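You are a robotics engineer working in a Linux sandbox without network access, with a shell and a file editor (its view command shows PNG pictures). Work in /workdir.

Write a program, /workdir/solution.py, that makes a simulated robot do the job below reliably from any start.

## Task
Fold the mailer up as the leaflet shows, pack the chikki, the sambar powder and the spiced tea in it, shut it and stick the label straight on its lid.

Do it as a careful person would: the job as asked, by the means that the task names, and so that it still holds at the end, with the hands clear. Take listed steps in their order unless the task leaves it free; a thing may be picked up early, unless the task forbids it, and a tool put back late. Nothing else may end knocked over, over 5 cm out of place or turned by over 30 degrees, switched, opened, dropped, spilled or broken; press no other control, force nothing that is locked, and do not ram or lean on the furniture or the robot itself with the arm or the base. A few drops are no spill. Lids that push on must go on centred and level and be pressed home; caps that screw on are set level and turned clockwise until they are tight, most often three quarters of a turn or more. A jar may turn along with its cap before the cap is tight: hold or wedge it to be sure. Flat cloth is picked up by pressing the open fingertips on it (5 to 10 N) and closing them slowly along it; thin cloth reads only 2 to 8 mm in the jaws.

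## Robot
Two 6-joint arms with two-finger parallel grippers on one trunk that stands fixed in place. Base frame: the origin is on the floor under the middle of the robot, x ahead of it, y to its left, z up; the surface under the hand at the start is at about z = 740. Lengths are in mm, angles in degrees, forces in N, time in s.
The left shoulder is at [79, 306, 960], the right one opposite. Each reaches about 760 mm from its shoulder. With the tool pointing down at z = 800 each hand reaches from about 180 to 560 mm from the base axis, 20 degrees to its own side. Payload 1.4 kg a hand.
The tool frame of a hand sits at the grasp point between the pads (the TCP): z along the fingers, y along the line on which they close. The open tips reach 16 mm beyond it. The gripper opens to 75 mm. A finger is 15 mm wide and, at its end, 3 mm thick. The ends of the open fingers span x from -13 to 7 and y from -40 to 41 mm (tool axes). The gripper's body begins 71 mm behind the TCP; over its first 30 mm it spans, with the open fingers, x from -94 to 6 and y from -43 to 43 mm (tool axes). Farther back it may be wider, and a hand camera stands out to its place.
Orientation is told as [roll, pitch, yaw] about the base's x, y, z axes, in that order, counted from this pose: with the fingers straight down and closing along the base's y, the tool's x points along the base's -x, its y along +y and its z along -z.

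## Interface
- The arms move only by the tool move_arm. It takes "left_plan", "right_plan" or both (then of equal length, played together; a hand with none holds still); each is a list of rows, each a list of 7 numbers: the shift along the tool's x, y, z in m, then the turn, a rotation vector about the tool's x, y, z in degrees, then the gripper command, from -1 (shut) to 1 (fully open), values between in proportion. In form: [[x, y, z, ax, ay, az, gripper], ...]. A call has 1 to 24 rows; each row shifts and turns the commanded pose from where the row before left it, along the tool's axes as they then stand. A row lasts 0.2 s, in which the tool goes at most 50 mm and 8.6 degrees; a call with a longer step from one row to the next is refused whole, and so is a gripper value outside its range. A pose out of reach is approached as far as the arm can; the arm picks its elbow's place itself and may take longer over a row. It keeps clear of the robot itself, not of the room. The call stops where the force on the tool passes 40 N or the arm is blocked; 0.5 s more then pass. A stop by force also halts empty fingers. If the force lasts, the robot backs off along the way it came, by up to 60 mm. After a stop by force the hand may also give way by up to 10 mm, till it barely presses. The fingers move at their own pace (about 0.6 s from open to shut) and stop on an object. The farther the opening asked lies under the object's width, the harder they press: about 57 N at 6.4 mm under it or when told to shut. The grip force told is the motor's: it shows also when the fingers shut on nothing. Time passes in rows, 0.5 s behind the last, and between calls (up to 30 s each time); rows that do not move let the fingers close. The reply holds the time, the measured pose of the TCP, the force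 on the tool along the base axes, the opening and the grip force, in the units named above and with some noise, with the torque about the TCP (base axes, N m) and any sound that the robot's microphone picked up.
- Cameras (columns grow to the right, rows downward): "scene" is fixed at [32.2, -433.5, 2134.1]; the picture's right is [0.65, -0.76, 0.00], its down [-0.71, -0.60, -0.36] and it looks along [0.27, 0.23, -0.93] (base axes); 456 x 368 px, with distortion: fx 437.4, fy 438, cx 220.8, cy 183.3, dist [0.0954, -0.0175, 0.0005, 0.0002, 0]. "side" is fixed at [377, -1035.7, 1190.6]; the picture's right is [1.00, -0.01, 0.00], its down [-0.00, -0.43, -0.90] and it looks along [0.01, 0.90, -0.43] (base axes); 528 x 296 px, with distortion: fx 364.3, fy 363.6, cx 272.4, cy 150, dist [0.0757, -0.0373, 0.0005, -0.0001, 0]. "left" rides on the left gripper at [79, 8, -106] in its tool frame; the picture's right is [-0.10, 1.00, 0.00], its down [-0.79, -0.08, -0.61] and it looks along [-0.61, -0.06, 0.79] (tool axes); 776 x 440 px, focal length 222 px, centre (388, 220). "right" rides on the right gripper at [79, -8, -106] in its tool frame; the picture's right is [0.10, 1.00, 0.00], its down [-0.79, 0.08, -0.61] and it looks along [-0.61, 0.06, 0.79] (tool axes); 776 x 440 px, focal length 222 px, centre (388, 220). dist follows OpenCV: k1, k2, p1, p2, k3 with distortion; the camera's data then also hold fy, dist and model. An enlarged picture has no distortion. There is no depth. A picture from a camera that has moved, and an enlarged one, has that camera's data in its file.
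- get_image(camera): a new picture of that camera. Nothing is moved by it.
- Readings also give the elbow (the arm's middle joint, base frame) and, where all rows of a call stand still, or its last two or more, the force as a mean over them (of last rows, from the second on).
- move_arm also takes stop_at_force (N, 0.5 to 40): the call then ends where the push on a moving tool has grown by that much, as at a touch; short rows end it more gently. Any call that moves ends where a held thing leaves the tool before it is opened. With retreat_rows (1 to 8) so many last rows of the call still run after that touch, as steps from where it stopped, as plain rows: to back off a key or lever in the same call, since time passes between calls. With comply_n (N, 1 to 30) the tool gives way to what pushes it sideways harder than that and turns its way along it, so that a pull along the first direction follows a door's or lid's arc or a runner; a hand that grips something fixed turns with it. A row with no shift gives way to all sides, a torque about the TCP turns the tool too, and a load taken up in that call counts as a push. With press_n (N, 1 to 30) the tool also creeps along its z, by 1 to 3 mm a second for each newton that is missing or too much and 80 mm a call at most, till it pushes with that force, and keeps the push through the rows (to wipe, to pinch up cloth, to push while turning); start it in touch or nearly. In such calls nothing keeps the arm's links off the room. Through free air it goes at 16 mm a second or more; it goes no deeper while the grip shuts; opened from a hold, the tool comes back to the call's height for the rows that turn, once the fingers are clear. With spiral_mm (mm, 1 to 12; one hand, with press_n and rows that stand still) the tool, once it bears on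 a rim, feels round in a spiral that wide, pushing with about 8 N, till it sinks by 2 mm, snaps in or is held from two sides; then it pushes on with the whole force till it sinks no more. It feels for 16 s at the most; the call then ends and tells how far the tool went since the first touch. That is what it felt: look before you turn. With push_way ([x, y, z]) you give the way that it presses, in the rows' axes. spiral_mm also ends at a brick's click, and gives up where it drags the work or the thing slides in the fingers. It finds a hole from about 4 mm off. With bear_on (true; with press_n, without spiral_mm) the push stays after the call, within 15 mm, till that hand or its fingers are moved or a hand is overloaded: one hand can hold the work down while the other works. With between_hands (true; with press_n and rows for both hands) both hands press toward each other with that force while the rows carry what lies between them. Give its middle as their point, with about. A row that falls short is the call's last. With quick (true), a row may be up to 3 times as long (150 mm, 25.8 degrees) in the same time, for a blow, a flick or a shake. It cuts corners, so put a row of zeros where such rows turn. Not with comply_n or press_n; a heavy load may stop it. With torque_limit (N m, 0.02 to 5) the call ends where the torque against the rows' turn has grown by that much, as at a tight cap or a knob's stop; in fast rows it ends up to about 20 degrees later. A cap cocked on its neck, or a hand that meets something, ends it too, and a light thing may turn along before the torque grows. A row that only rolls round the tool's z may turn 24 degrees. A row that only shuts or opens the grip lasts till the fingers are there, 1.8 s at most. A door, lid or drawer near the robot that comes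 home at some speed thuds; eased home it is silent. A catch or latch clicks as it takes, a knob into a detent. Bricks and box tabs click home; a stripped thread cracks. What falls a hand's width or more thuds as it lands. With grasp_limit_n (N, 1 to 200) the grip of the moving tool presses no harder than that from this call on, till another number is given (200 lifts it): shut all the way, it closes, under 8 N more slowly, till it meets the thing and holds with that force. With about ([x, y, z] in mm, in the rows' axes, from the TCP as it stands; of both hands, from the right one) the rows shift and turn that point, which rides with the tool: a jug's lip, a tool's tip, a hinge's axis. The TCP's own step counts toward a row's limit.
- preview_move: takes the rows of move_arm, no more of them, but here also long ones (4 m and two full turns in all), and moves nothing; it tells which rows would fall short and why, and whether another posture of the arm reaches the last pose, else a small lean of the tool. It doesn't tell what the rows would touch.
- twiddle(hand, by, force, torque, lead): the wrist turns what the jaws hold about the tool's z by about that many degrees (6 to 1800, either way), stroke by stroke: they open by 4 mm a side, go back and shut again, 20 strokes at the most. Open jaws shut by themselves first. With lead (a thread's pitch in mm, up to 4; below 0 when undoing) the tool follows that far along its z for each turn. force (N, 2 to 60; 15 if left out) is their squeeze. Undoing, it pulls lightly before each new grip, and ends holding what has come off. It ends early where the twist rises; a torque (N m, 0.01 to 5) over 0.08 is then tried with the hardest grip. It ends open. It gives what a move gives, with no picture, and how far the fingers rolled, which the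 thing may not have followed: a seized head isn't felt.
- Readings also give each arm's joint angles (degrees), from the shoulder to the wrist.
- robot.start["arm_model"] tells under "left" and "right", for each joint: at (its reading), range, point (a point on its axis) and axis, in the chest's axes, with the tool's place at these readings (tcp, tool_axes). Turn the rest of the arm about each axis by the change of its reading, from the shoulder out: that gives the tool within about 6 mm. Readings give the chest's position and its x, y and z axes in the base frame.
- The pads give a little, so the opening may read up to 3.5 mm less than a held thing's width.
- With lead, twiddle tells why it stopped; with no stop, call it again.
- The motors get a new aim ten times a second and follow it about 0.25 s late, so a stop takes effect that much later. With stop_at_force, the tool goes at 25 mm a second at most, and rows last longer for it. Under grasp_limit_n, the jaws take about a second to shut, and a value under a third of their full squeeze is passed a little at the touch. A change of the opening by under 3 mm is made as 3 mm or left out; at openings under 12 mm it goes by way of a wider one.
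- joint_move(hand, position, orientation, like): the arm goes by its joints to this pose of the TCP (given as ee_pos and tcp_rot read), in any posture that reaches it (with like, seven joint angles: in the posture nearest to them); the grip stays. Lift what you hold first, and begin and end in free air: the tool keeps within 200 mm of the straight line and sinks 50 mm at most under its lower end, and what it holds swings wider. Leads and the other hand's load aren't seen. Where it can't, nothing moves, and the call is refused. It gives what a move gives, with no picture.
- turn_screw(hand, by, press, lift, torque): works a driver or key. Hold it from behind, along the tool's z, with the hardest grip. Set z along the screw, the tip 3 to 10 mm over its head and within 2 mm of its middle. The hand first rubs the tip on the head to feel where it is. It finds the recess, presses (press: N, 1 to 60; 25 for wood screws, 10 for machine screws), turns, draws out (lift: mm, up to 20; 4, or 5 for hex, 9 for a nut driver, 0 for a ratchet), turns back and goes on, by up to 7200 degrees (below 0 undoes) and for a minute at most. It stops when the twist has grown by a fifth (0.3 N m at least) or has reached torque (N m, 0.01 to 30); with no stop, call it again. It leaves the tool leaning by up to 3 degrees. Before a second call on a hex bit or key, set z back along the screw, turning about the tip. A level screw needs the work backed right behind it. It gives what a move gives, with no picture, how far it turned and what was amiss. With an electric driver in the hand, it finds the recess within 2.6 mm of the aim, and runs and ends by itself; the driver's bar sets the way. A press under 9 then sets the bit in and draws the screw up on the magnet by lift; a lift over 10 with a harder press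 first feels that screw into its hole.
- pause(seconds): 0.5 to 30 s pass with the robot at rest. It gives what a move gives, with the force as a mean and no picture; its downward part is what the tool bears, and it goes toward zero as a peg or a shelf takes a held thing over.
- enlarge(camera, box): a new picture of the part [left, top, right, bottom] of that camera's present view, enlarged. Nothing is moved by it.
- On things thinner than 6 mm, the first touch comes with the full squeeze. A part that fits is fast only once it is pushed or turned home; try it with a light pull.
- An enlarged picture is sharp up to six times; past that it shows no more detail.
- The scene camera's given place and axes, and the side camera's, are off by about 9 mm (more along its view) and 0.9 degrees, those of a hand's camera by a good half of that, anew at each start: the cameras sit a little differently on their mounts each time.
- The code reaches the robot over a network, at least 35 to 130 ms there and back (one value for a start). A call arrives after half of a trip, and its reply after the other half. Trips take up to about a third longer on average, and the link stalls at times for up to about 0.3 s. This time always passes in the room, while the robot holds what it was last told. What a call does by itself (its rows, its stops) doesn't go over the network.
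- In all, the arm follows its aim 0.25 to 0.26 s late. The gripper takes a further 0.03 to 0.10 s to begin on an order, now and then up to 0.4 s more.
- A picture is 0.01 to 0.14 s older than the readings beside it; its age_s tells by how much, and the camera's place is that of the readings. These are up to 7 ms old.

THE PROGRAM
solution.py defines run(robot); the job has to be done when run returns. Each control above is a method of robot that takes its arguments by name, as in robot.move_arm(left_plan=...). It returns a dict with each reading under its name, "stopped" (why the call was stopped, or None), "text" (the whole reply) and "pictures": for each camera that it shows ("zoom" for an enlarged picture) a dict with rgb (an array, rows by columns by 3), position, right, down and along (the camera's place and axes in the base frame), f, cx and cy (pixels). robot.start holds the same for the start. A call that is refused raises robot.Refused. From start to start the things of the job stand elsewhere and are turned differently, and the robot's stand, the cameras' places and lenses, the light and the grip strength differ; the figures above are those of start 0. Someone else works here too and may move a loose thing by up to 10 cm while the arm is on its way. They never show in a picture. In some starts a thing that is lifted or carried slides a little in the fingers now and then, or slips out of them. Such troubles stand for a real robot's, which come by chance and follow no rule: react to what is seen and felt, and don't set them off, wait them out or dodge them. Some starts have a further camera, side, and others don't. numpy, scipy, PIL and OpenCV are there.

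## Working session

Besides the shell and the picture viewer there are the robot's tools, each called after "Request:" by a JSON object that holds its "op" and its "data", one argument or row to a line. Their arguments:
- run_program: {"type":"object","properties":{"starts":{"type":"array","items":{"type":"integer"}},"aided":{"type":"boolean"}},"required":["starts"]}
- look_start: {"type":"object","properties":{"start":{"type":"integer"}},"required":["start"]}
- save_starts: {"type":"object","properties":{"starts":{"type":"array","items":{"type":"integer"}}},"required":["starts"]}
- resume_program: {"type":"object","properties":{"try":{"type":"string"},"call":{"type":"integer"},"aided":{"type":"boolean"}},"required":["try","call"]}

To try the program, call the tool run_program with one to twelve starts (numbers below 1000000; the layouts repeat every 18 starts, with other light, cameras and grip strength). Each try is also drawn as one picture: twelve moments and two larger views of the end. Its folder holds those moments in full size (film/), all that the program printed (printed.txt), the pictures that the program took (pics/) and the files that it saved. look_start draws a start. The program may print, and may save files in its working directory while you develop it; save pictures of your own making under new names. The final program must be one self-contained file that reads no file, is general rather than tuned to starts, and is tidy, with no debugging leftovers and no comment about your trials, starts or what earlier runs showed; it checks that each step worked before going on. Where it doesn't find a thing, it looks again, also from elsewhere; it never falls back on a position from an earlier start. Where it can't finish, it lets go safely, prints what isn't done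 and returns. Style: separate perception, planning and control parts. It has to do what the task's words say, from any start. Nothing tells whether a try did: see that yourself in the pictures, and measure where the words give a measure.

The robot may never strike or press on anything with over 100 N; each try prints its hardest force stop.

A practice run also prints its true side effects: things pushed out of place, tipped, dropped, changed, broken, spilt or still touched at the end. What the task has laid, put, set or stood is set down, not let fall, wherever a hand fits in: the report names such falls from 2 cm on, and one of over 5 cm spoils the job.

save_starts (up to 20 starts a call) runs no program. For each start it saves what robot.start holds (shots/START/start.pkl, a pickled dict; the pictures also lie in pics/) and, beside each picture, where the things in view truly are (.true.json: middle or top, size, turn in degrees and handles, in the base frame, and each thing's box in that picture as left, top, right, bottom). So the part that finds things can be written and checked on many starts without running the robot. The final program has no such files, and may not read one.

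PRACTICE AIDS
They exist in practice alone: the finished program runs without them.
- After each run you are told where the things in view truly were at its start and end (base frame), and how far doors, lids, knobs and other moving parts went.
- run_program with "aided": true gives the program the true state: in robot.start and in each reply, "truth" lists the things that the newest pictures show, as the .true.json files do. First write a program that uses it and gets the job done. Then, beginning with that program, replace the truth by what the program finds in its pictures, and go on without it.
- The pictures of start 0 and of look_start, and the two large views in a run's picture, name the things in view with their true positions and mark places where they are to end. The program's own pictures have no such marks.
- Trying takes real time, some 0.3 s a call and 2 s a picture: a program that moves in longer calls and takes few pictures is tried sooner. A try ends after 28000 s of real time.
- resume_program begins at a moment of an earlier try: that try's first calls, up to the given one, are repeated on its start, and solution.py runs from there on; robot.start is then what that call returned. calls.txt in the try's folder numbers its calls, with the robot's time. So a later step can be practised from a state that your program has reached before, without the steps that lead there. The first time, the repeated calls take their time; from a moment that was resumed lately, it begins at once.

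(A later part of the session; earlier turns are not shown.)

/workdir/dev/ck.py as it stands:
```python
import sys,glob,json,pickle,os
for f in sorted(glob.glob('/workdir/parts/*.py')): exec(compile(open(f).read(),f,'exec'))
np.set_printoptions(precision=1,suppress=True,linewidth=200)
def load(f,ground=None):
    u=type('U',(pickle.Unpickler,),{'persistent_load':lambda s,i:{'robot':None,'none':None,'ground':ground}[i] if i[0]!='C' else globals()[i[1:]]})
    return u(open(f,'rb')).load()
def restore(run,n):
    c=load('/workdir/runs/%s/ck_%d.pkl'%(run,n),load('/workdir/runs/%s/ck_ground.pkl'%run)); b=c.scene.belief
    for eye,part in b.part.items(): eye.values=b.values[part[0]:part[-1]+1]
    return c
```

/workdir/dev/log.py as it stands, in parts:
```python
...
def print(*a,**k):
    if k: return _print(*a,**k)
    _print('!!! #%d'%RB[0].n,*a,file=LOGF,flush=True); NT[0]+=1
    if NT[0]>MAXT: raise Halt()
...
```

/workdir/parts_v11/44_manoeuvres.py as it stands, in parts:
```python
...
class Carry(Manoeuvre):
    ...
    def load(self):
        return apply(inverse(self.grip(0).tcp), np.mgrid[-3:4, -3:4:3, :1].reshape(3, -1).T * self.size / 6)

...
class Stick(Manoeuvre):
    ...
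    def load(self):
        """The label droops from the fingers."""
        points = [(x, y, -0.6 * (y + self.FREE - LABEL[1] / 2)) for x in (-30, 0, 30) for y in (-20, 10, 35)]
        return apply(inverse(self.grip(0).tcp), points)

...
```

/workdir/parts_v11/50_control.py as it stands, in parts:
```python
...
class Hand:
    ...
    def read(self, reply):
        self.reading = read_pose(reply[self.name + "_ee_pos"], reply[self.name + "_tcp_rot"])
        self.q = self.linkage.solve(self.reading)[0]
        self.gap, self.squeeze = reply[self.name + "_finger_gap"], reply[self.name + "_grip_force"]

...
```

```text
truly, parts that move: mailer right inner wall turns from 90 (shut) to 0 (open) degrees: 0 at the start, 0 to 106 on the way, 91.5 at the end; mailer right wall top turns from 90 (shut) to 0 (open) degrees: 0 at the start, -2.7 to 97.9 on the way, 87.8 at the end; mailer right back ear turns from 90 (shut) to 0 (open) degrees: 0 at the start, -1.4 to 122 on the way, 89.5 at the end; mailer right outer wall turns from 90 (shut) to 0 (open) degrees: -0 at the start, -0.2 to 90.4 on the way, 89.6 at the end; mailer front wall turns from 90 (shut) to 0 (open) degrees: 0 at the start, 0 to 147.2 on the way, 89.2 at the end; mailer right front ear turns from 90 (shut) to 0 (open) degrees: -0 at the start, -28.6 to 145 on the way, 89.5 at the end; mailer right lid wing turns from 90 (shut) to 0 (open) degrees: 0 at the start, -0.1 to 160.1 on the way, 93.8 at the end; mailer left front ear turns from 90 (shut) to 0 (open) degrees: -0 at the start, -28.6 to 143.1 on the way, 89.5 at the end

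start 115: the program ran to its end; ended at 1159 s after 591 calls; force stops 1, the hardest at 40 N; side effects: none; picture: runs/099_start115/film.png
truly, at the start (base frame, mm): mailer middle [401.0, 96.0, 741.0], turned -104.0 degrees; chikki middle [601.0, -348.0, 749.0], turned -152.0 degrees; mailer inside top [405.0, 95.0, 743.0], turned -104.0 degrees; sambar powder middle [580.0, 301.0, 751.0], turned -51.0 degrees; spiced tea middle [480.0, -154.0, 751.0], turned -28.0 degrees; label middle [569.0, -173.0, 815.0], turned -84.0 degrees; mailer left inner wall middle [450.0, 290.0, 741.0], turned to 0.0 degrees (shut 90.0, open 0.0); mailer left front ear middle [344.0, 236.0, 741.0], turned to -0.0 degrees (shut 90.0, open 0.0); mailer left wall top middle [441.0, 256.0, 741.0], turned to 0.0 degrees (shut 90.0, open 0.0); mailer left outer wall middle [433.0, 223.0, 741.0], turned to -0.0 degrees (shut 90.0, open 0.0); mailer left back ear middle [517.0, 192.0, 741.0], turned to 0.0 degrees (shut 90.0, open 0.0)
truly, at the end (base frame, mm): mailer middle [358.0, -4.0, 741.0], turned -92.0 degrees; chikki middle [358.0, -43.0, 752.0], turned 178.0 degrees; mailer inside top [362.0, -4.0, 743.0], turned -92.0 degrees; sambar powder middle [362.0, 16.0, 754.0], turned -2.0 degrees; spiced tea middle [364.0, 19.0, 776.0], turned -2.0 degrees; label middle [352.0, -21.0, 804.0], turned -92.0 degrees; mailer right wall top middle [354.0, -99.0, 805.0], turned to 87.4 degrees (shut 90.0, open 0.0); mailer left wall top middle [361.0, 91.0, 805.0], turned to 88.0 degrees (shut 90.0, open 0.0); mailer right outer wall middle [354.0, -102.0, 773.0], turned to 89.6 degrees (shut 90.0, open 0.0); mailer left outer wall middle [361.0, 95.0, 773.0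], turned to 89.6 degrees (shut 90.0, open 0.0); mailer left front ear middle [328.0, 93.0, 772.0], turned to 89.5 degrees (shut 90.0, open 0.0); mailer right inner wall middle [354.0, -95.0, 774.0], turned to 91.9 degrees (shut 90.0, open 0.0); mailer right back ear middle [386.0, -100.0, 771.0], turned to 89.5 degrees (shut 90.0, open 0.0); mailer right front ear middle [321.0, -98.0, 772.0], turned to 89.5 degrees (shut 90.0, open 0.0); mailer right lid wing middle [355.0, -89.0, 779.0], turned to 93.1 degrees (shut 90.0, open 0.0); mailer left inner wall middle [361.0, 88.0, 774.0], turned to 91.3 degrees (shut 90.0, open 0.0)
truly, parts that move: mailer left inner wall turns from 90 (shut) to 0 (open) degrees: 0 at the start, 0 to 108 on the way, 91.3 at the end; mailer left front ear turns from 90 (shut) to 0 (open) degrees: -0 at the start, -16.3 to 144.4 on the way, 89.5 at the end; mailer left wall top turns from 90 (shut) to 0 (open) degrees: 0 at the start, -0.9 to 98.1 on the way, 88 at the end; mailer left outer wall turns from 90 (shut) to 0 (open) degrees: -0 at the start, -0.1 to 90.4 on the way, 89.6 at the end; mailer left back ear turns from 90 (shut) to 0 (open) degrees: 0 at the start, -1.2 to 121.4 on the way, 89.5 at the end; mailer front wall turns from 90 (shut) to 0 (open) degrees: 0 at the start, 0 to 142.2 on the way, 89.3 at the end; mailer right front ear turns from 90 (shut) to 0 (open) degrees: -0 at the start, -16.3 to 145.2 on the way, 89.5 at the end; mailer right outer wall turns from 90 (shut) to 0 (open) degrees: -0 at the start, -0.1 to 90.4 on the way, 89.6 at the end
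sticking the label on: the label has stayed on the feeder

start 116: the program ran to its end; ended at 1081 s after 523 calls; force stops 0; side effects: none; picture: runs/099_start116/film.png
truly, at the start (base frame, mm): mailer middle [387.0, -25.0, 741.0], turned -71.0 degrees; chikki middle [401.0, -484.0, 749.0], turned 68.0 degrees; mailer inside top [391.0, -23.0, 743.0], turned -71.0 degrees; sambar powder middle [386.0, 279.0, 751.0], turned -55.0 degrees; spiced tea middle [585.0, -240.0, 751.0], turned -62.0 degrees; label middle [551.0, -395.0, 815.0], turned -90.0 degrees; mailer right front ear middle [341.0, -168.0, 741.0], turned to -0.0 degrees (shut 90.0, open 0.0); mailer right inner wall middle [450.0, -213.0, 741.0], turned to 0.0 degrees (shut 90.0, open 0.0); mailer right wall top middle [440.0, -181.0, 741.0], turned to 0.0 degrees (shut 90.0, open 0.0); mailer right outer wall middle [428.0, -148.0, 741.0], turned to -0.0 degrees (shut 90.0, open 0.0); mailer front wall middle [301.0, -53.0, 741.0], turned to 0.0 degrees (shut 90.0, open 0.0); mailer left inner wall middle [323.0, 164.0, 741.0], turned to 0.0 degrees (shut 90.0, open 0.0); mailer right back ear middle [510.0, -111.0, 741.0], turned to 0.0 degrees (shut 90.0, open 0.0); mailer left wall top middle [334.0, 132.0, 741.0], turned to 0.0 degrees (shut 90.0, open 0.0); label feeder middle [589.0, -395.0, 777.0], turned -90.0 degrees; mailer left outer wall middle [345.0, 99.0, 741.0], turned to -0.0 degrees (shut 90.0, open 0.0)
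truly, at the end (base frame, mm): mailer middle [360.0, -6.0, 741.0], turned -99.0 degrees; chikki middle [357.0, -44.0, 752.0], turned 171.0 degrees; mailer inside top [363.0, -6.0, 743.0], turned -99.0 degrees; sambar powder middle [368.0, 15.0, 754.0], turned -9.0 degrees; spiced tea middle [370.0, 12.0, 776.0], turned -9.0 degrees; label middle [360.0, -23.0, 804.0], turned -99.0 degrees; mailer right wall top middle [345.0, -100.0, 805.0], turned to 89.1 degrees (shut 90.0, open 0.0); mailer left wall top middle [374.0, 88.0, 805.0], turned to 82.6 degrees (shut 90.0, open 0.0); mailer right outer wall middle [344.0, -103.0, 773.0], turned to 89.6 degrees (shut 90.0, open 0.0); mailer left front ear middle [341.0, 93.0, 772.0], turned to 89.5 degrees (shut 90.0, open 0.0); mailer right back ear middle [377.0, -105.0, 771.0], turned to 89.5 degrees (shut 90.0, open 0.0); mailer left outer wall middle [375.0, 92.0, 773.0], turned to 89.6 degrees (shut 90.0, open 0.0); mailer right inner wall middle [346.0, -96.0, 774.0], turned to 90.2 degrees (shut 90.0, open 0.0); mailer right lid wing middle [347.0, -91.0, 779.0], turned to 92.9 degrees (shut 90.0, open 0.0); mailer left inner wall middle [374.0, 84.0, 774.0], turned to 96.7 degrees (shut 90.0, open 0.0); mailer left lid wing middle [373.0, 79.0, 779.0], turned to 92.6 degrees (shut 90.0, open 0.0)
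truly, parts that move: mailer right front ear turns from 90 (shut) to 0 (open) degrees: -0 at the start, -73.3 to 144.1 on the way, 89.5 at the end; mailer right inner wall turns from 90 (shut) to 0 (open) degrees: 0 at the start, 0 to 108.1 on the way, 90.2 at the end; mailer right wall top turns from 90 (shut) to 0 (open) degrees: 0 at the start, -0.9 to 98 on the way, 89.1 at the end; mailer right outer wall turns from 90 (shut) to 0 (open) degrees: -0 at the start, -0.1 to 90.4 on the way, 89.6 at the end; mailer front wall turns from 90 (shut) to 0 (open) degrees: 0 at the start, 0 to 159.6 on the way, 89.3 at the end; mailer left inner wall turns from 90 (shut) to 0 (open) degrees: 0 at the start, 0 to 110.5 on the way, 96.7 at the end; mailer right back ear turns from 90 (shut) to 0 (open) degrees: 0 at the start, 0 to 121.4 on the way, 89.5 at the end; mailer left wall top turns from 90 (shut) to 0 (open) degrees: 0 at the start, -1.3 to 98.3 on the way, 82.6 at the end

start 117: the program ran to its end; ended at 257 s after 144 calls; force stops 0; side effects: none; picture: runs/099_start117/film.png
truly, at the start (base frame, mm): mailer middle [360.0, 124.0, 741.0], turned -100.0 degrees; chikki middle [529.0, -251.0, 749.0], turned -88.0 degrees; mailer inside top [364.0, 123.0, 743.0], turned -100.0 degrees; sambar powder middle [586.0, 450.0, 751.0], turned 4.0 degrees; spiced tea middle [407.0, -238.0, 751.0], turned 9.0 degrees; label middle [595.0, -59.0, 815.0], turned -125.0 degrees; mailer front wall middle [271.0, 138.0, 741.0], turned to 0.0 degrees (shut 90.0, open 0.0); mailer left front ear middle [292.0, 258.0, 741.0], turned to 0.0 degrees (shut 90.0, open 0.0); mailer left outer wall middle [381.0, 252.0, 741.0], turned to 0.0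 degrees (shut 90.0, open 0.0); mailer right front ear middle [252.0, 19.0, 742.0], turned to -0.0 degrees (shut 90.0, open 0.0); mailer left wall top middle [387.0, 286.0, 741.0], turned to -0.0 degrees (shut 90.0, open 0.0); mailer back wall middle [449.0, 109.0, 741.0], turned to -0.0 degrees (shut 90.0, open 0.0); mailer right outer wall middle [338.0, -5.0, 742.0], turned to 0.0 degrees (shut 90.0, open 0.0); mailer left inner wall middle [393.0, 320.0, 741.0], turned to 0.0 degrees (shut 90.0, open 0.0); mailer left back ear middle [468.0, 228.0, 741.0], turned to 0.0 degrees (shut 90.0, open 0.0); mailer right wall top middle [332.0, -39.0, 742.0], turned to 0.0 degrees (shut 90.0, open 0.0)
truly, at the end (base frame, mm): mailer middle [346.0, 115.0, 742.0], turned -70.0 degrees; chikki middle [529.0, -251.0, 749.0], turned -88.0 degrees; mailer inside top [350.0, 116.0, 743.0], turned -70.0 degrees; sambar powder middle [586.0, 450.0, 751.0], turned 4.0 degrees; spiced tea middle [407.0, -238.0, 751.0], turned 9.0 degrees; label middle [595.0, -59.0, 815.0], turned -125.0 degrees; mailer left inner wall middle [280.0, 301.0, 750.0], turned to 17.2 degrees (shut 90.0, open 0.0); mailer left wall top middle [291.0, 270.0, 742.0], turned to -0.8 degrees (shut 90.0, open 0.0); mailer left back ear middle [389.0, 259.0, 742.0], turned to 0.1 degrees (shut 90.0, open 0.0); mailer left outer wall middle [303.0, 237.0, 742.0], turned to 0.1 degrees (shut 90.0, open 0.0); mailer right inner wall middle [413.0, -72.0, 748.0], turned to 13.7 degrees (shut 90.0, open 0.0); mailer left lid wing middle [479.0, 279.0, 742.0], turned to 0.1 degrees (shut 90.0, open 0.0); mailer right front ear middle [305.0, -29.0, 750.0], turned to 0.0 degrees (shut 90.0, open 0.0); mailer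 right wall top middle [402.0, -40.0, 742.0], turned to -1.1 degrees (shut 90.0, open 0.0); mailer left front ear middle [223.0, 199.0, 750.0], turned to 0.0 degrees (shut 90.0, open 0.0); mailer right outer wall middle [390.0, -8.0, 742.0], turned to 0.1 degrees (shut 90.0, open 0.0)
truly, parts that move: mailer front wall turns from 90 (shut) to 0 (open) degrees: 0 at the start, 0 to 37.9 on the way, 16 at the end; mailer left front ear turns from 90 (shut) to 0 (open) degrees: 0 at the start, 0 to 0 on the way, 0 at the end; mailer left outer wall turns from 90 (shut) to 0 (open) degrees: 0 at the start, -0.1 to 0.1 on the way, 0.1 at the end; mailer right front ear turns from 90 (shut) to 0 (open) degrees: -0 at the start, -0 to 0.1 on the way, 0 at the end; mailer left wall top turns from 90 (shut) to 0 (open) degrees: -0 at the start, -1 to 0.9 on the way, -0.8 at the end; mailer back wall turns from 90 (shut) to 0 (open) degrees: -0 at the start, -0.1 to -0 on the way, -0 at the end; mailer right outer wall turns from 90 (shut) to 0 (open) degrees: 0 at the start, -0.1 to 0.1 on the way, 0.1 at the end; mailer left inner wall turns from 90 (shut) to 0 (open) degrees: 0 at the start, 0 to 39.3 on the way, 17.2 at the end
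Failed: folding the front wall. Not done: fold the front and back walls; fold the ears; fold the side walls; pack the cartons; shut the lid; stick the label straight on the lid.

start 118: the program ran to its end; ended at 1092 s after 550 calls; force stops 0; side effects: none; picture: runs/099_start118/film.png
truly, at the start (base frame, mm): mailer middle [391.0, -20.0, 741.0], turned -73.0 degrees; chikki middle [373.0, -516.0, 749.0], turned -139.0 degrees; mailer inside top [395.0, -19.0, 743.0], turned -73.0 degrees; sambar powder middle [370.0, 331.0, 751.0], turned 179.0 degrees; spiced tea middle [294.0, -304.0, 751.0], turned -154.0 degrees; label middle [545.0, -311.0, 815.0], turned -74.0 degrees; mailer front wall middle [304.0, -46.0, 741.0], turned to 0.0 degrees (shut 90.0, open 0.0); mailer left front ear middle [270.0, 70.0, 741.0], turned to -0.0 degrees (shut 90.0, open 0.0); mailer left outer wall middle [353.0, 104.0, 741.0], turned to -0.0 degrees (shut 90.0, open 0.0); mailer left wall top middle [343.0, 138.0, 741.0], turned to 0.0 degrees (shut 90.0, open 0.0); mailer right front ear middle [341.0, -162.0, 741.0], turned to -0.0 degrees (shut 90.0, open 0.0); mailer right inner wall middle [449.0, -210.0, 741.0], turned to 0.0 degrees (shut 90.0, open 0.0); mailer left inner wall middle [333.0, 170.0, 741.0], turned to 0.0 degrees (shut 90.0, open 0.0); mailer right wall top middle [439.0, -178.0, 741.0], turned to 0.0 degrees (shut 90.0, open 0.0); mailer right outer wall middle [429.0, -144.0, 741.0], turned to -0.0 degrees (shut 90.0, open 0.0); mailer back wall middle [478.0, 6.0, 741.0], turned to -0.0 degrees (shut 90.0, open 0.0)
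truly, at the end (base frame, mm): mailer middle [353.0, 18.0, 741.0], turned -94.0 degrees; chikki middle [356.0, -19.0, 752.0], turned 176.0 degrees; mailer inside top [357.0, 18.0, 743.0], turned -94.0 degrees; sambar powder middle [361.0, 39.0, 754.0], turned 175.0 degrees; spiced tea middle [362.0, 39.0, 776.0], turned 175.0 degrees; label middle [350.0, 5.0, 804.0], turned -94.0 degrees; mailer right wall top middle [347.0, -77.0, 805.0], turned to 87.1 degrees (shut 90.0, open 0.0); mailer left wall top middle [359.0, 113.0, 805.0], turned to 89.0 degrees (shut 90.0, open 0.0); mailer right outer wall middle [346.0, -80.0, 773.0], turned to 89.6 degrees (shut 90.0, open 0.0); mailer right inner wall middle [347.0, -73.0, 774.0], turned to 92.3 degrees (shut 90.0, open 0.0); mailer left outer wall middle [360.0, 117.0, 773.0], turned to 89.6 degrees (shut 90.0, open 0.0); mailer right back ear middle [379.0, -79.0, 771.0], turned to 89.5 degrees (shut 90.0, open 0.0); mailer right lid wing middle [348.0, -68.0, 779.0], turned to 92.3 degrees (shut 90.0, open 0.0); mailer left front ear middle [326.0, 115.0, 772.0], turned to 89.5 degrees (shut 90.0, open 0.0); mailer right front ear middle [314.0, -74.0, 772.0], turned to 89.5 degrees (shut 90.0, open 0.0); mailer left inner wall middle [359.0, 110.0, 774.0], turned to 90.3 degrees (shut 90.0, open 0.0)
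truly, parts that move: mailer front wall turns from 90 (shut) to 0 (open) degrees: 0 at the start, 0 to 146.7 on the way, 89.3 at the end; mailer left front ear turns from 90 (shut) to 0 (open) degrees: -0 at the start, -27.9 to 144.8 on the way, 89.5 at the end; mailer left outer wall turns from 90 (shut) to 0 (open) degrees: -0 at the start, -0.1 to 90.4 on the way, 89.6 at the end; mailer left wall top turns from 90 (shut) to 0 (open) degrees: 0 at the start, -1.1 to 97.8 on the way, 89 at the end; mailer right front ear turns from 90 (shut) to 0 (open) degrees: -0 at the start, -27.9 to 145.3 on the way, 89.5 at the end; mailer right inner wall turns from 90 (shut) to 0 (open) degrees: 0 at the start, 0 to 109.4 on the way, 92.3 at the end; mailer left inner wall turns from 90 (shut) to 0 (open) degrees: 0 at the start, 0 to 109.7 on the way, 90.3 at the end; mailer right wall top turns from 90 (shut) to 0 (open) degrees: 0 at the start, -2.3 to 94.7 on the way, 87.1 at the end

start 119: the program ran to its end; ended at 1522 s after 758 calls; force stops 2, the hardest at 40 N; side effects: none; picture: runs/099_start119/film.png
truly, at the start (base frame, mm): mailer middle [364.0, 174.0, 741.0], turned -95.0 degrees; chikki middle [455.0, -329.0, 749.0], turned -60.0 degrees; mailer inside top [368.0, 173.0, 743.0], turned -95.0 degrees; sambar powder middle [303.0, 474.0, 751.0], turned 44.0 degrees; spiced tea middle [361.0, -221.0, 751.0], turned -166.0 degrees; label middle [531.0, -184.0, 815.0], turned -98.0 degrees; mailer front wall middle [274.0, 181.0, 741.0], turned to 0.0 degrees (shut 90.0, open 0.0); mailer right front ear middle [264.0, 61.0, 741.0], turned to -0.0 degrees (shut 90.0, open 0.0); mailer left front ear middle [286.0, 302.0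, 741.0], turned to -0.0 degrees (shut 90.0, open 0.0); mailer right outer wall middle [352.0, 44.0, 741.0], turned to -0.0 degrees (shut 90.0, open 0.0); mailer left outer wall middle [375.0, 303.0, 741.0], turned to -0.0 degrees (shut 90.0, open 0.0); mailer back wall middle [454.0, 166.0, 741.0], turned to -0.0 degrees (shut 90.0, open 0.0); mailer right wall top middle [349.0, 9.0, 741.0], turned to 0.0 degrees (shut 90.0, open 0.0); mailer left wall top middle [378.0, 338.0, 741.0], turned to 0.0 degrees (shut 90.0, open 0.0); mailer right back ear middle [442.0, 45.0, 741.0], turned to 0.0 degrees (shut 90.0, open 0.0); mailer right inner wall middle [346.0, -25.0, 741.0], turned to 0.0 degrees (shut 90.0, open 0.0)
truly, at the end (base frame, mm): mailer middle [413.0, 52.0, 741.0], turned -80.0 degrees; chikki middle [421.0, 3.0, 752.0], turned 7.0 degrees; mailer inside top [417.0, 52.0, 743.0], turned -80.0 degrees; sambar powder middle [421.0, 77.0, 754.0], turned 9.0 degrees; spiced tea middle [424.0, 90.0, 776.0], turned -169.0 degrees; label middle [362.0, -176.0, 740.0], turned -89.0 degrees; mailer right front ear middle [396.0, -47.0, 772.0], turned to 89.5 degrees (shut 90.0, open 0.0); mailer right wall top middle [429.0, -42.0, 804.0], turned to 92.2 degrees (shut 90.0, open 0.0); mailer right lid wing middle [466.0, -34.0, 863.0], turned to 74.6 degrees (shut 90.0, open 0.0); mailer right outer wall middle [429.0, -45.0, 773.0], turned to 89.6 degrees (shut 90.0, open 0.0); mailer right inner wall middle [428.0, -38.0, 773.0], turned to 87.2 degrees (shut 90.0, open 0.0); mailer right back ear middle [461.0, -36.0, 772.0], turned to 89.5 degrees (shut 90.0, open 0.0); label feeder middle [569.0, -190.0, 777.0], turned -98.0 degrees; mailer front wall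 middle [354.0, 42.0, 773.0], turned to 89.4 degrees (shut 90.0, open 0.0); mailer tuck flap middle [447.0, 58.0, 929.0], turned to 70.0 degrees (shut 90.0, open 0.0); mailer lid middle [473.0, 62.0, 862.0], turned to -0.0 degrees (shut 90.0, open 0.0)
truly, parts that move: mailer front wall turns from 90 (shut) to 0 (open) degrees: 0 at the start, 0 to 158.9 on the way, 89.4 at the end; mailer right front ear turns from 90 (shut) to 0 (open) degrees: -0 at the start, -71.2 to 145.5 on the way, 89.5 at the end; mailer left front ear turns from 90 (shut) to 0 (open) degrees: -0 at the start, -71.2 to 145.2 on the way, 89.5 at the end; mailer right outer wall turns from 90 (shut) to 0 (open) degrees: -0 at the start, -0.6 to 90.4 on the way, 89.6 at the end; mailer left outer wall turns from 90 (shut) to 0 (open) degrees: -0 at the start, -0.2 to 90.4 on the way, 89.6 at the end; mailer back wall turns from 90 (shut) to 0 (open) degrees: -0 at the start, -0.2 to 125.7 on the way, 89.3 at the end; mailer right wall top turns from 90 (shut) to 0 (open) degrees: 0 at the start, -1.7 to 98.2 on the way, 92.2 at the end; mailer left wall top turns from 90 (shut) to 0 (open) degrees: 0 at the start, -2.7 to 98.3 on the way, 87.6 at the end
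bringing the mailer within reach: the mailer keeps moving
bringing the mailer within reach: stopped in row 1 (right hand): the force on the tool passed its limit at 40 N (the readings are from after the stop); the commanded pose is now the measured one
bringing the mailer within reach: stopped in row 2 (right hand): the force on the tool passed its limit at 40 N (the readings are from after the stop); the commanded pose is now the measured one
bringing the mailer within reach: the mailer isn't where it was
sticking the label on: the mailer isn't where it was
sticking the label on: the mailer isn't where it was
sticking the label on: the mailer isn't where it was
Failed: sticking the label on. Not done: stick the label straight on the lid.

start 120: the program ran to its end; ended at 1253 s after 632 calls; force stops 0; side effects: none; picture: runs/099_start120/film.png
truly, at the start (base frame, mm): mailer middle [461.0, 86.0, 741.0], turned 27.0 degrees; chikki middle [450.0, -237.0, 749.0], turned -107.0 degrees; mailer inside top [459.0, 89.0, 743.0], turned 27.0 degrees; sambar powder middle [554.0, 445.0, 751.0], turned 28.0 degrees; spiced tea middle [365.0, -136.0, 751.0], turned 0.0 degrees; label middle [530.0, -211.0, 815.0], turned -99.0 degrees; mailer left back ear middle [312.0, 109.0, 741.0], turned to 0.0 degrees (shut 90.0, open 0.0); mailer left lid wing middle [280.0, 195.0, 741.0], turned to 0.0 degrees (shut 90.0, open 0.0); mailer left outer wall middle [346.0, 26.0, 741.0], turned to -0.0 degrees (shut 90.0, open 0.0); mailer back wall middle [419.0, 166.0, 741.0], turned to -0.0 degrees (shut 90.0, open 0.0); mailer left wall top middle [315.0, 10.0, 741.0], turned to 0.0 degrees (shut 90.0, open 0.0); mailer lid middle [378.0, 245.0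, 741.0], turned to -0.0 degrees (shut 90.0, open 0.0); mailer left inner wall middle [284.0, -6.0, 741.0], turned to 0.0 degrees (shut 90.0, open 0.0); mailer tuck flap middle [339.0, 321.0, 741.0], turned to -0.0 degrees (shut 90.0, open 0.0); mailer left front ear middle [395.0, -49.0, 741.0], turned to -0.0 degrees (shut 90.0, open 0.0); mailer front wall middle [503.0, 6.0, 741.0], turned to 0.0 degrees (shut 90.0, open 0.0)
truly, at the end (base frame, mm): mailer middle [357.0, 19.0, 741.0], turned -91.0 degrees; chikki middle [359.0, -19.0, 752.0], turned -1.0 degrees; mailer inside top [361.0, 18.0, 743.0], turned -91.0 degrees; sambar powder middle [365.0, 37.0, 754.0], turned -2.0 degrees; spiced tea middle [361.0, 34.0, 776.0], turned -1.0 degrees; label middle [358.0, 0.0, 804.0], turned -92.0 degrees; mailer left wall top middle [359.0, 114.0, 805.0], turned to 88.1 degrees (shut 90.0, open 0.0); mailer right wall top middle [355.0, -77.0, 804.0], turned to 92.3 degrees (shut 90.0, open 0.0); mailer left outer wall middle [359.0, 117.0, 773.0], turned to 89.6 degrees (shut 90.0, open 0.0); mailer right outer wall middle [355.0, -80.0, 773.0], turned to 89.6 degrees (shut 90.0, open 0.0); mailer left front ear middle [326.0, 114.0, 772.0], turned to 89.5 degrees (shut 90.0, open 0.0); mailer left inner wall middle [359.0, 110.0, 774.0], turned to 91.2 degrees (shut 90.0, open 0.0); mailer right front ear middle [322.0, -76.0, 772.0], turned to 89.5 degrees (shut 90.0, open 0.0); mailer right inner wall middle [355.0, -73.0, 773.0], turned to 87.0 degrees (shut 90.0, open 0.0); mailer left lid wing middle [360.0, 104.0, 779.0], turned to 93.8 degrees (shut 90.0, open 0.0); mailer right lid wing middle [355.0, -67.0, 779.0], turned to 92.8 degrees (shut 90.0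, open 0.0)
truly, parts that move: mailer left back ear turns from 90 (shut) to 0 (open) degrees: 0 at the start, -0.2 to 121.5 on the way, 89.5 at the end; mailer left lid wing turns from 90 (shut) to 0 (open) degrees: 0 at the start, 0 to 159.6 on the way, 93.8 at the end; mailer left outer wall turns from 90 (shut) to 0 (open) degrees: -0 at the start, -0.2 to 90.4 on the way, 89.6 at the end; mailer back wall turns from 90 (shut) to 0 (open) degrees: -0 at the start, -0.1 to 128.5 on the way, 91.1 at the end; mailer left wall top turns from 90 (shut) to 0 (open) degrees: 0 at the start, -2.5 to 97.9 on the way, 88.1 at the end; mailer lid turns from 90 (shut) to 0 (open) degrees: -0 at the start, -48.6 to 91.2 on the way, 91.2 at the end; mailer left inner wall turns from 90 (shut) to 0 (open) degrees: 0 at the start, 0 to 106 on the way, 91.2 at the end; mailer tuck flap turns from 90 (shut) to 0 (open) degrees: -0 at the start, -2.5 to 115.7 on the way, 88.4 at the end
packing the chikki: stopped in row 3 (right hand): the held thing left the tool; the commanded pose is now the measured one

start 121: the program ran to its end; ended at 1137 s after 588 calls; force stops 0; side effects: none; picture: runs/099_start121/film.png
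truly, at the start (base frame, mm): mailer middle [480.0, 123.0, 741.0], turned -80.0 degrees; chikki middle [467.0, -385.0, 749.0], turned -79.0 degrees; mailer inside top [484.0, 123.0, 743.0], turned -80.0 degrees; sambar powder middle [532.0, 389.0, 751.0], turned 172.0 degrees; spiced tea middle [414.0, -177.0, 751.0], turned 25.0 degrees; label middle [672.0, -215.0, 815.0], turned -94.0 degrees; mailer right front ear middle [413.0, -12.0, 741.0], turned to -0.0 degrees (shut 90.0, open 0.0); mailer right inner wall middle [514.0, -74.0, 741.0], turned to 0.0 degrees (shut 90.0, open 0.0); mailer right wall top middle [508.0, -40.0, 741.0], turned to 0.0 degrees (shut 90.0, open 0.0); mailer right outer wall middle [502.0, -6.0, 741.0], turned to -0.0 degrees (shut 90.0, open 0.0); mailer left inner wall middle [447.0, 319.0, 741.0], turned to 0.0 degrees (shut 90.0, open 0.0); mailer left wall top middle [452.0, 285.0, 741.0], turned to 0.0 degrees (shut 90.0, open 0.0); mailer left front ear middle [372.0, 227.0, 741.0], turned to -0.0 degrees (shut 90.0, open 0.0); mailer front wall middle [391.0, 107.0, 741.0], turned to 0.0 degrees (shut 90.0, open 0.0); mailer left outer wall middle [458.0, 251.0, 741.0], turned to -0.0 degrees (shut 90.0, open 0.0); mailer right back ear middle [589.0, 18.0, 741.0], turned to 0.0 degrees (shut 90.0, open 0.0)
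truly, at the end (base frame, mm): mailer middle [370.0, 16.0, 741.0], turned -89.0 degrees; chikki middle [376.0, -23.0, 752.0], turned 1.0 degrees; mailer inside top [374.0, 16.0, 743.0], turned -89.0 degrees; sambar powder middle [374.0, 35.0, 754.0], turned -179.0 degrees; spiced tea middle [376.0, 35.0, 776.0], turned 2.0 degrees; label middle [372.0, -6.0, 804.0], turned -89.0 degrees; mailer right wall top middle [372.0, -80.0, 805.0], turned to 88.4 degrees (shut 90.0, open 0.0); mailer left wall top middle [368.0, 111.0, 805.0], turned to 85.4 degrees (shut 90.0, open 0.0); mailer right outer wall middle [372.0, -83.0, 773.0], turned to 89.6 degrees (shut 90.0, open 0.0); mailer left outer wall middle [368.0, 114.0, 773.0], turned to 89.6 degrees (shut 90.0, open 0.0); mailer right front ear middle [339.0, -80.0, 772.0], turned to 89.5 degrees (shut 90.0, open 0.0); mailer right inner wall middle [372.0, -76.0, 774.0], turned to 90.9 degrees (shut 90.0, open 0.0); mailer left front ear middle [335.0, 110.0, 772.0], turned to 89.5 degrees (shut 90.0, open 0.0); mailer right lid wing middle [373.0, -70.0, 779.0], turned to 93.8 degrees (shut 90.0, open 0.0); mailer left inner wall middle [368.0, 107.0, 774.0], turned to 93.9 degrees (shut 90.0, open 0.0); mailer left lid wing middle [369.0, 103.0, 779.0], turned to 89.1 degrees (shut 90.0, open 0.0)
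truly, parts that move: mailer right front ear turns from 90 (shut) to 0 (open) degrees: -0 at the start, -13.2 to 144.3 on the way, 89.5 at the end; mailer right inner wall turns from 90 (shut) to 0 (open) degrees: 0 at the start, 0 to 107.4 on the way, 90.9 at the end; mailer right wall top turns from 90 (shut) to 0 (open) degrees: 0 at the start, -0.6 to 98.5 on the way, 88.4 at the end; mailer right outer wall turns from 90 (shut) to 0 (open) degrees: -0 at the start, -0.1 to 90.4 on the way, 89.6 at the end; mailer left inner wall turns from 90 (shut) to 0 (open) degrees: 0 at the start, 0 to 110.9 on the way, 93.9 at the end; mailer left wall top turns from 90 (shut) to 0 (open) degrees: 0 at the start, -1 to 88.4 on the way, 85.4 at the end; mailer left front ear turns from 90 (shut) to 0 (open) degrees: -0 at the start, -13.2 to 144.3 on the way, 89.5 at the end; mailer front wall turns from 90 (shut) to 0 (open) degrees: 0 at the start, 0 to 141.2 on the way, 89.2 at the end

start 122: the program ran to its end; ended at 819 s after 408 calls; force stops 0; side effects: none; picture: runs/099_start122/film.png
truly, at the start (base frame, mm): mailer middle [255.0, 18.0, 741.0], turned -88.0 degrees; chikki middle [308.0, -394.0, 749.0], turned 10.0 degrees; mailer inside top [259.0, 18.0, 743.0], turned -88.0 degrees; sambar powder middle [368.0, 337.0, 751.0], turned 66.0 degrees; spiced tea middle [561.0, -397.0, 751.0], turned -14.0 degrees; label middle [422.0, -241.0, 815.0], turned -110.0 degrees; mailer back wall middle [345.0, 22.0, 741.0], turned to -0.0 degrees (shut 90.0, open 0.0); mailer left outer wall middle [250.0, 148.0, 741.0], turned to -0.0 degrees (shut 90.0, open 0.0); mailer left back ear middle [339.0, 143.0, 741.0], turned to 0.0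 degrees (shut 90.0, open 0.0); mailer front wall middle [165.0, 15.0, 741.0], turned to 0.0 degrees (shut 90.0, open 0.0); mailer left wall top middle [248.0, 183.0, 741.0], turned to 0.0 degrees (shut 90.0, open 0.0); mailer left front ear middle [161.0, 136.0, 741.0], turned to -0.0 degrees (shut 90.0, open 0.0); label feeder middle [458.0, -254.0, 777.0], turned -110.0 degrees; mailer left inner wall middle [247.0, 217.0, 741.0], turned to 0.0 degrees (shut 90.0, open 0.0); mailer lid middle [434.0, 25.0, 741.0], turned to -0.0 degrees (shut 90.0, open 0.0); mailer right inner wall middle [263.0, -181.0, 741.0], turned to 0.0 degrees (shut 90.0, open 0.0)
truly, at the end (base frame, mm): mailer middle [361.0, 80.0, 742.0], turned -105.0 degrees; chikki middle [308.0, -394.0, 749.0], turned 10.0 degrees; mailer inside top [364.0, 79.0, 743.0], turned -105.0 degrees; sambar powder middle [307.0, 538.0, 751.0], turned 45.0 degrees; spiced tea middle [561.0, -397.0, 751.0], turned -14.0 degrees; label middle [422.0, -241.0, 815.0], turned -110.0 degrees; mailer left inner wall middle [412.0, 271.0, 750.0], turned to 14.7 degrees (shut 90.0, open 0.0); label feeder middle [458.0, -254.0, 777.0], turned -110.0 degrees; mailer right inner wall middle [309.0, -112.0, 748.0], turned to 12.2 degrees (shut 90.0, open 0.0); mailer left wall top middle [404.0, 239.0, 742.0], turned to 0.3 degrees (shut 90.0, open 0.0); mailer left front ear middle [354.0, 182.0, 772.0], turned to 84.8 degrees (shut 90.0, open 0.0); mailer left outer wall middle [394.0, 205.0, 742.0], turned to 0.1 degrees (shut 90.0, open 0.0); mailer right wall top middle [317.0, -79.0, 742.0], turned to 0.5 degrees (shut 90.0, open 0.0); mailer right back ear middle [395.0, -38.0, 780.0], turned to 69.4 degrees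 (shut 90.0, open 0.0); mailer left back ear middle [450.0, 163.0, 780.0], turned to 69.6 degrees (shut 90.0, open 0.0); mailer right lid wing middle [487.0, -69.0, 800.0], turned to 0.1 degrees (shut 90.0, open 0.0)
truly, parts that move: mailer back wall turns from 90 (shut) to 0 (open) degrees: -0 at the start, -0.1 to 99.4 on the way, 42.8 at the end; mailer left outer wall turns from 90 (shut) to 0 (open) degrees: -0 at the start, -0.1 to 1.7 on the way, 0.1 at the end; mailer left back ear turns from 90 (shut) to 0 (open) degrees: 0 at the start, 0 to 121.2 on the way, 69.6 at the end; mailer front wall turns from 90 (shut) to 0 (open) degrees: 0 at the start, 0 to 159.7 on the way, 90 at the end; mailer left wall top turns from 90 (shut) to 0 (open) degrees: 0 at the start, -1.6 to 1.5 on the way, 0.3 at the end; mailer left front ear turns from 90 (shut) to 0 (open) degrees: -0 at the start, -73.6 to 145.6 on the way, 84.8 at the end; mailer left inner wall turns from 90 (shut) to 0 (open) degrees: 0 at the start, 0 to 38.6 on the way, 14.7 at the end; mailer lid turns from 90 (shut) to 0 (open) degrees: -0 at the start, -26.8 to 2.1 on the way, -26.8 at the end
raising a side wall: the fingers shut on nothing
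raising a side wall: there is no room for the hand
raising a side wall: the fingers shut on nothing
Failed: raising a side wall. Not done: fold the side walls; pack the cartons; shut the lid; stick the label straight on the lid.

start 123: the program ran to its end; ended at 1090 s after 562 calls; force stops 0; side effects: none; picture: runs/099_start123/film.png
truly, at the start (base frame, mm): mailer middle [444.0, 128.0, 741.0], turned -117.0 degrees; chikki middle [377.0, -312.0, 749.0], turned 164.0 degrees; mailer inside top [448.0, 127.0, 743.0], turned -117.0 degrees; sambar powder middle [583.0, 437.0, 751.0], turned -77.0 degrees; spiced tea middle [447.0, -220.0, 751.0], turned 79.0 degrees; label middle [679.0, -191.0, 815.0], turned -108.0 degrees; mailer front wall middle [363.0, 169.0, 741.0], turned to 0.0 degrees (shut 90.0, open 0.0); mailer left front ear middle [419.0, 277.0, 741.0], turned to -0.0 degrees (shut 90.0, open 0.0); mailer right front ear middle [310.0, 60.0, 741.0], turned to -0.0 degrees (shut 90.0, open 0.0); mailer left outer wall middle [502.0, 245.0, 741.0], turned to -0.0 degrees (shut 90.0, open 0.0); mailer right outer wall middle [385.0, 12.0, 741.0], turned to -0.0 degrees (shut 90.0, open 0.0); mailer left wall top middle [518.0, 276.0, 741.0], turned to 0.0 degrees (shut 90.0, open 0.0); mailer back wall middle [525.0, 88.0, 741.0], turned to -0.0 degrees (shut 90.0, open 0.0); mailer right wall top middle [370.0, -19.0, 741.0], turned to 0.0 degrees (shut 90.0, open 0.0); mailer left inner wall middle [534.0, 306.0, 741.0], turned to 0.0 degrees (shut 90.0, open 0.0); mailer left back ear middle [578.0, 197.0, 741.0], turned to 0.0 degrees (shut 90.0, open 0.0)
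truly, at the end (base frame, mm): mailer middle [357.0, 6.0, 741.0], turned -90.0 degrees; chikki middle [359.0, -33.0, 752.0], turned -179.0 degrees; mailer inside top [361.0, 6.0, 743.0], turned -90.0 degrees; sambar powder middle [361.0, 26.0, 754.0], turned 180.0 degrees; spiced tea middle [361.0, 24.0, 776.0], turned 2.0 degrees; label middle [363.0, -12.0, 804.0], turned -90.0 degrees; mailer right wall top middle [357.0, -89.0, 805.0], turned to 87.3 degrees (shut 90.0, open 0.0); mailer left wall top middle [356.0, 101.0, 804.0], turned to 90.6 degrees (shut 90.0, open 0.0); mailer right outer wall middle [357.0, -92.0, 773.0], turned to 89.6 degrees (shut 90.0, open 0.0); mailer left outer wall middle [356.0, 105.0, 773.0], turned to 89.6 degrees (shut 90.0, open 0.0); mailer right front ear middle [324.0, -89.0, 772.0], turned to 89.5 degrees (shut 90.0, open 0.0); mailer right inner wall middle [357.0, -85.0, 774.0], turned to 92.0 degrees (shut 90.0, open 0.0); mailer left inner wall middle [356.0, 98.0, 773.0], turned to 88.7 degrees (shut 90.0, open 0.0); mailer right lid wing middle [358.0, -80.0, 779.0], turned to 92.0 degrees (shut 90.0, open 0.0); mailer left front ear middle [323.0, 101.0, 772.0], turned to 89.5 degrees (shut 90.0, open 0.0); mailer left lid wing middle [357.0, 92.0, 779.0], turned to 93.0 degrees (shut 90.0, open 0.0)
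truly, parts that move: mailer front wall turns from 90 (shut) to 0 (open) degrees: 0 at the start, 0 to 154.5 on the way, 89.3 at the end; mailer left front ear turns from 90 (shut) to 0 (open) degrees: -0 at the start, -56.4 to 145.4 on the way, 89.5 at the end; mailer right front ear turns from 90 (shut) to 0 (open) degrees: -0 at the start, -56.4 to 146.8 on the way, 89.5 at the end; mailer left outer wall turns from 90 (shut) to 0 (open) degrees: -0 at the start, -0.1 to 90.4 on the way, 89.6 at the end; mailer right outer wall turns from 90 (shut) to 0 (open) degrees: -0 at the start, -0.1 to 90.4 on the way, 89.6 at the end; mailer left wall top turns from 90 (shut) to 0 (open) degrees: 0 at the start, -0.9 to 98.2 on the way, 90.6 at the end; mailer back wall turns from 90 (shut) to 0 (open) degrees: -0 at the start, -0.1 to 135.2 on the way, 91.1 at the end; mailer right wall top turns from 90 (shut) to 0 (open) degrees: 0 at the start, -1.1 to 98.5 on the way, 87.3 at the end
folding a wing: stopped in row 4 (right hand): the arm was blocked; the commanded pose is now the measured one
```

```bash
cd /workdir && ls runs/099_start117/pics/*.png | tail -14 | xargs -n1 basename | tr '\n' ' '; python3 dev/mont.py viz/m.png 0.6 $(ls runs/099_start117/pics/*.png | tail -12); grep -n "class PushOver" -A42 parts/44_manoeuvres.py
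```

```text
055_left.png 056_right.png 059_right.png 069_right.png 072_left.png 082_left.png 085_left.png 094_left.png 100_right.png 122_right.png 124_right.png 146_right.png 148_right.png 169_right.png 160:class PushOver(Manoeuvre):
161-    """Folds the started front wall: a finger's pad drives its edge, then the fingertip its face."""
162-
163-    touched, working = ("table", "front"), 70
164-    WIDTH, TOP = 62.3, 149
165-
166-    def __init__(self, hand, angles):
167-        super().__init__(hand, angles)
168-        self.top = self.TOP + shortfall(angles["front"], self.TOP)
169-        self.rest = angles["front"] * (angles["front"] > 40)
170-
171-    def variants(self):
172-        return itertools.product((30, 20, 40), (10, 15))
173-
174-    def cost(self):
175-        return abs(self.variant[0] - 30) / 50 + (self.variant[1] - 10) / 25
176-
177-    def aim(self, angle, over, drive=0, load=1.0, out=0, up=0):
178-        """over: how far the fingertip reaches past the edge; drive: the push along the panel."""
179-        panel, rotation = PANELS["front"], stance(0, *self.variant)
180-        bent, pointing = panel.bend(angle), rotation[:, 2]
181-        outward, normal, slant = bent[:3, :3] @ panel.out, bent[:3, 2], unit(pointing * (0, 1, 1))
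182-        edge = apply(bent, panel.crease + EX * 15 + panel.out * self.WIDTH - EZ * CARD / 2)
183-        if slant @ normal < 0:
184-            tip, lever = edge + pointing * over / (pointing @ slant), self.WIDTH
185-        else:
186-            tip, lever = edge - outward * over, self.WIDTH - over
187-        gap = np.interp(angle, (45, 100), (75, 25))
188-        ears = 0.5 * max(angle - 136, 0)  # from there on they bear on the side walls
189-        push = normal * load * (moment(max(angle, 11), 190, self.rest) / lever + ears) - outward * drive
190-        aim = Aim(tip + panel.out * out + EZ * up, rotation, gap, (5, -np.sign(rotation[1, 1]) * gap / 2, 16), push)
191-        return aim.into(placed("base", self.angles))
192-
193-    def stages(self):
194-        return [(self.aim(angle, over), {"front": angle}) for angle, over in ((14, 15), (70, 16), (self.top, 18))]
195-
196-
197-class LiftBack(Manoeuvre):
198-    """Folds the back wall by the lid, which is pinched at its wing."""
199-
200-    working, FOLD = 100, 35
201-    # for each of three grips the back, lid and wing angles that it leads through
202-    LIFTS = [[(45, -10, 35), (76, -20, 35)], [(82, -21, 35), (108, -30, 35)],
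```

View /workdir/viz/m.png

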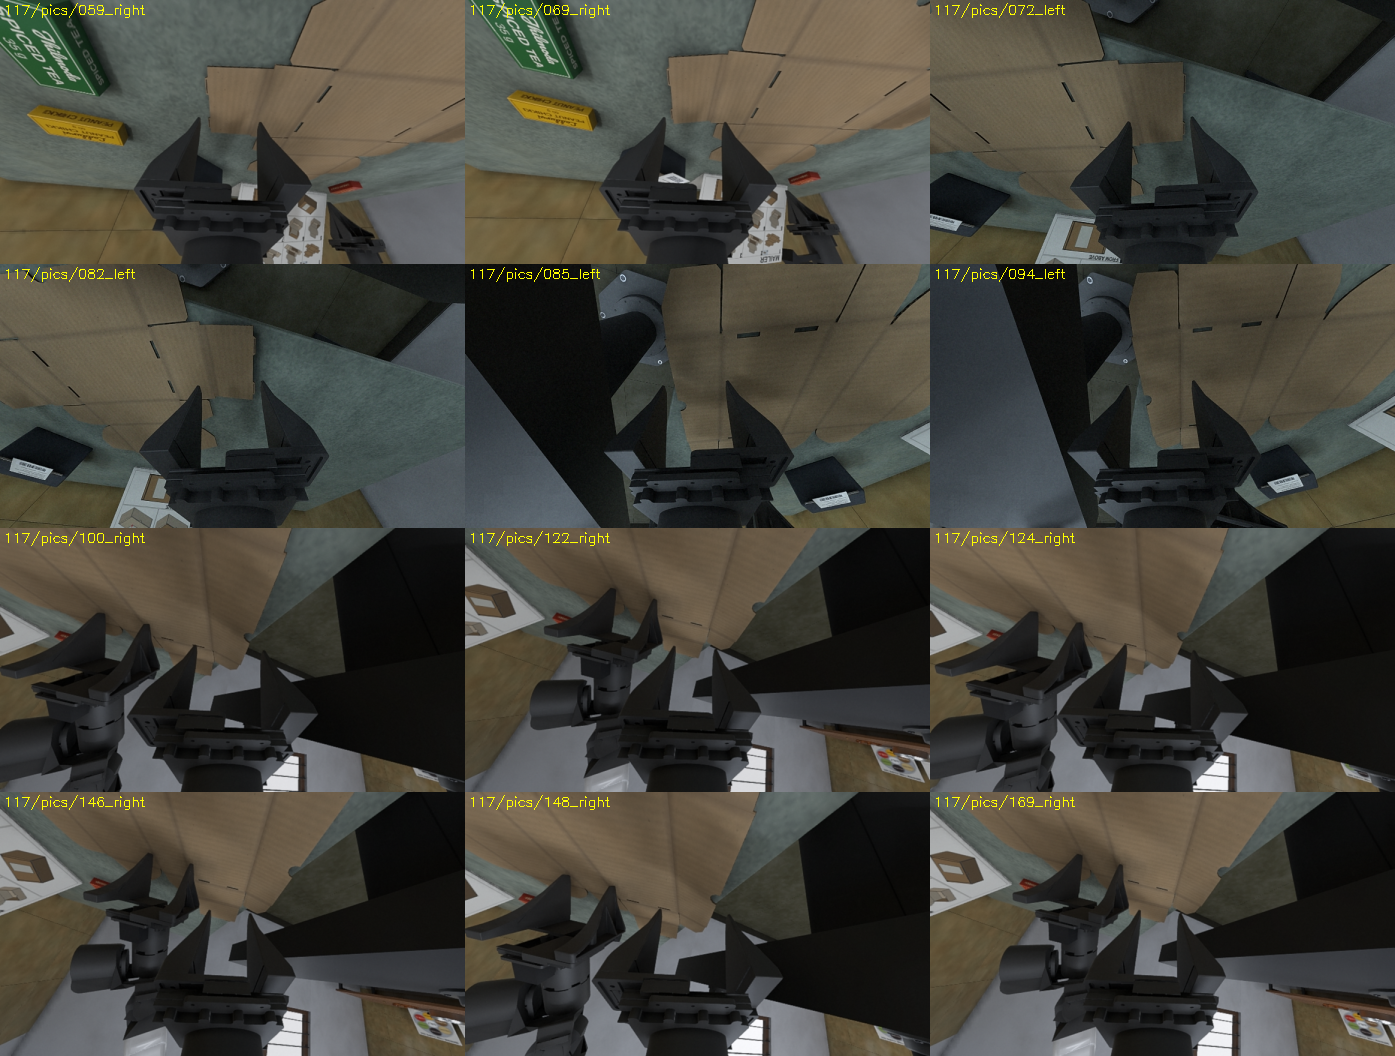

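```bash
cd /workdir && ls runs/099_start117/film | tr '\n' ' '; sed -n '78,104p' runs/099_start117/calls.txt | awk '{printf "%s:%s%s ",$1,$2,substr($4,1,1)}'; echo; python3 - <<'E'
exec(open('dev/shots.py').read())
for r,ns in (('099_start117',(100,122,124,146,148,169)),):
    for n in ns:
        p=json.load(open(f'runs/{r}/pics/{n:03d}_right.json')); print(n,p['position'],p['along'])
import cv2
fs=sorted(glob.glob('runs/099_start117/film/*'))[7:12]; ims=[cv2.imread(f) for f in fs]; print([i.shape for i in ims])
E
grep -A22 "fold_front" runs/096_start63/log.txt | cut -c1-150 | head -16; ls runs/099_start119/pics/*.png | xargs -n1 basename | tail -75 | tr '\n' ' ' | sed 's/.png//g'
```

```text
00_0s.png 01_20s.png 02_33s.png 03_55s.png 04_80s.png 05_98s.png 06_113s.png 07_139s.png 08_167s.png 09_202s.png 10_227s.png 11_257s.png 78:152.4m 79:156.2m 80:156.3g 81:157.3m 82:158.3m 83:159.8m 84:161.2m 85:162.6m 86:164.0m 87:165.4m 88:166.7m 89:168.1m 90:169.5m 91:171.0m 92:172.4m 93:173.8m 94:175.2m 95:180.7p 96:183.6m 97:184.8m 98:185.7j 99:185.7g 100:187.8m 101:187.8g 102:188.8m 103:189.6m 104:191.1m 
100 [291.4, -34.7, 857.9] [-0.2955, 0.8805, -0.3707]
122 [338.8, -15.8, 919.2] [-0.2924, 0.8857, -0.3606]
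124 [294.0, -32.9, 860.9] [-0.2932, 0.8825, -0.3677]
146 [340.0, -16.4, 919.9] [-0.2915, 0.8879, -0.3559]
148 [292.8, -32.4, 860.7] [-0.2984, 0.88, -0.3696]
169 [339.7, -17.4, 919.7] [-0.2897, 0.886, -0.3622]
[(400, 640, 3), (400, 640, 3), (400, 640, 3), (400, 640, 3), (400, 640, 3)]
== #81 t167 cpu28 fold_front
   place (350 125 -75)
   choose PushOver R 0.99 (30,10) 
   choose Press L 1.14 ([-50.  85.   3.],t40>-180,c180) 
     #83 go L [-50.  85.  11.] e [1.9 2.9 1.6] trim [-1.6 -2.4 -1.3] F [-2.2 -4.   1.7] g73.2 
     #84 go L [-50.  85.   3.] e [-4.  -1.8 -1. ] trim [-1.6 -2.4 -1.3] F [ 0.5  0.6 19.3] g73.2 
    #86 look R True q0.78/164 d [ 1.3  0.7 -0.4] E(346 114 -78) T(349 118 -77 t0) 
     #87 go R [   5.1 -128.3   11.5] e [ 3.5 -2.  -0.7] trim [-2.8  1.6  0.6] F [-1.1  0.2  1.4] g74.9 t-=-1
     #88 go R [   5.1 -128.4    1.5] e [-1.6  0.9  1.5] trim [-2.8  1.6  0.6] F [-0.6  1.9  0.9] g74.9 
     #89 go R [   5.1 -116.4    1.4] e [0.7 6.1 2.6] trim [-2.8  1.6  0.6] F [ 1.8 -6.1  1.1] g74.9 
     #90 go R [   5.1 -110.6   15.6] e [0.2 5.5 1.5] trim [-3.  -1.7 -0.3] F [ 0.7 -3.4 -1.2] g74.9 front=30
     #91 go R [  5.1 -97.   32.4] e [ 0.2 -2.8 -0.6] trim [-3.1 -0.   0. ] F [-0.1 -4.7 -3.1] g70.3 front=36 back=4
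     #92 go R [  4.9 -78.4  43.1] e [ 1.1 -5.8  2.1] trim [-3.7  3.5 -1.3] F [ 1.2 -4.8 -0.1] g53.0 front=54
     #93 go R [ 15.  -60.2  46.5] e [-8.7 11.6  7. ] trim [ 1.5 -3.5 -5.5] F [-1.1 -5.7 -0.9] g34.8 front=93
     #94 go R [ 15.  -46.5  44.8] e [-8.2  9.1  4.5] trim [ 6.4 -8.9 -8.2] F [-0.9 -5.1 -0.1] g25.9 front=109
     #95 go R [ 15.  -36.6  40.5] e [-4.1  6.5  1.9] trim [  8.8 -12.9  -9.3] F [-0.4 -5.6  2. ] g25.9 front=122 back=0
447_left 453_right 459_right 465_right 467_left 469_left 480_left 483_left 489_left 495_left 499_right 506_right 512_right 515_left 519_right 531_right 534_left 538_right 549_right 553_right 565_right 569_right 573_left 585_left 588_right 593_left 606_left 609_left 613_right 624_right 630_right 638_right 640_left 642_left 646_right 664_right 666_right 670_right 673_right 676_right 679_left 680_right 683_right 689_left 690_right 694_right 697_right 704_left 705_right 708_left 711_left 712_right 714_left 719_right 722_right 730_right 732_right 734_right 739_right 742_right 768_right 771_left 772_right 776_left 777_right 789_right 792_left 793_right 796_left 797_right 810_right 813_left 814_right 817_left 818_right 
```

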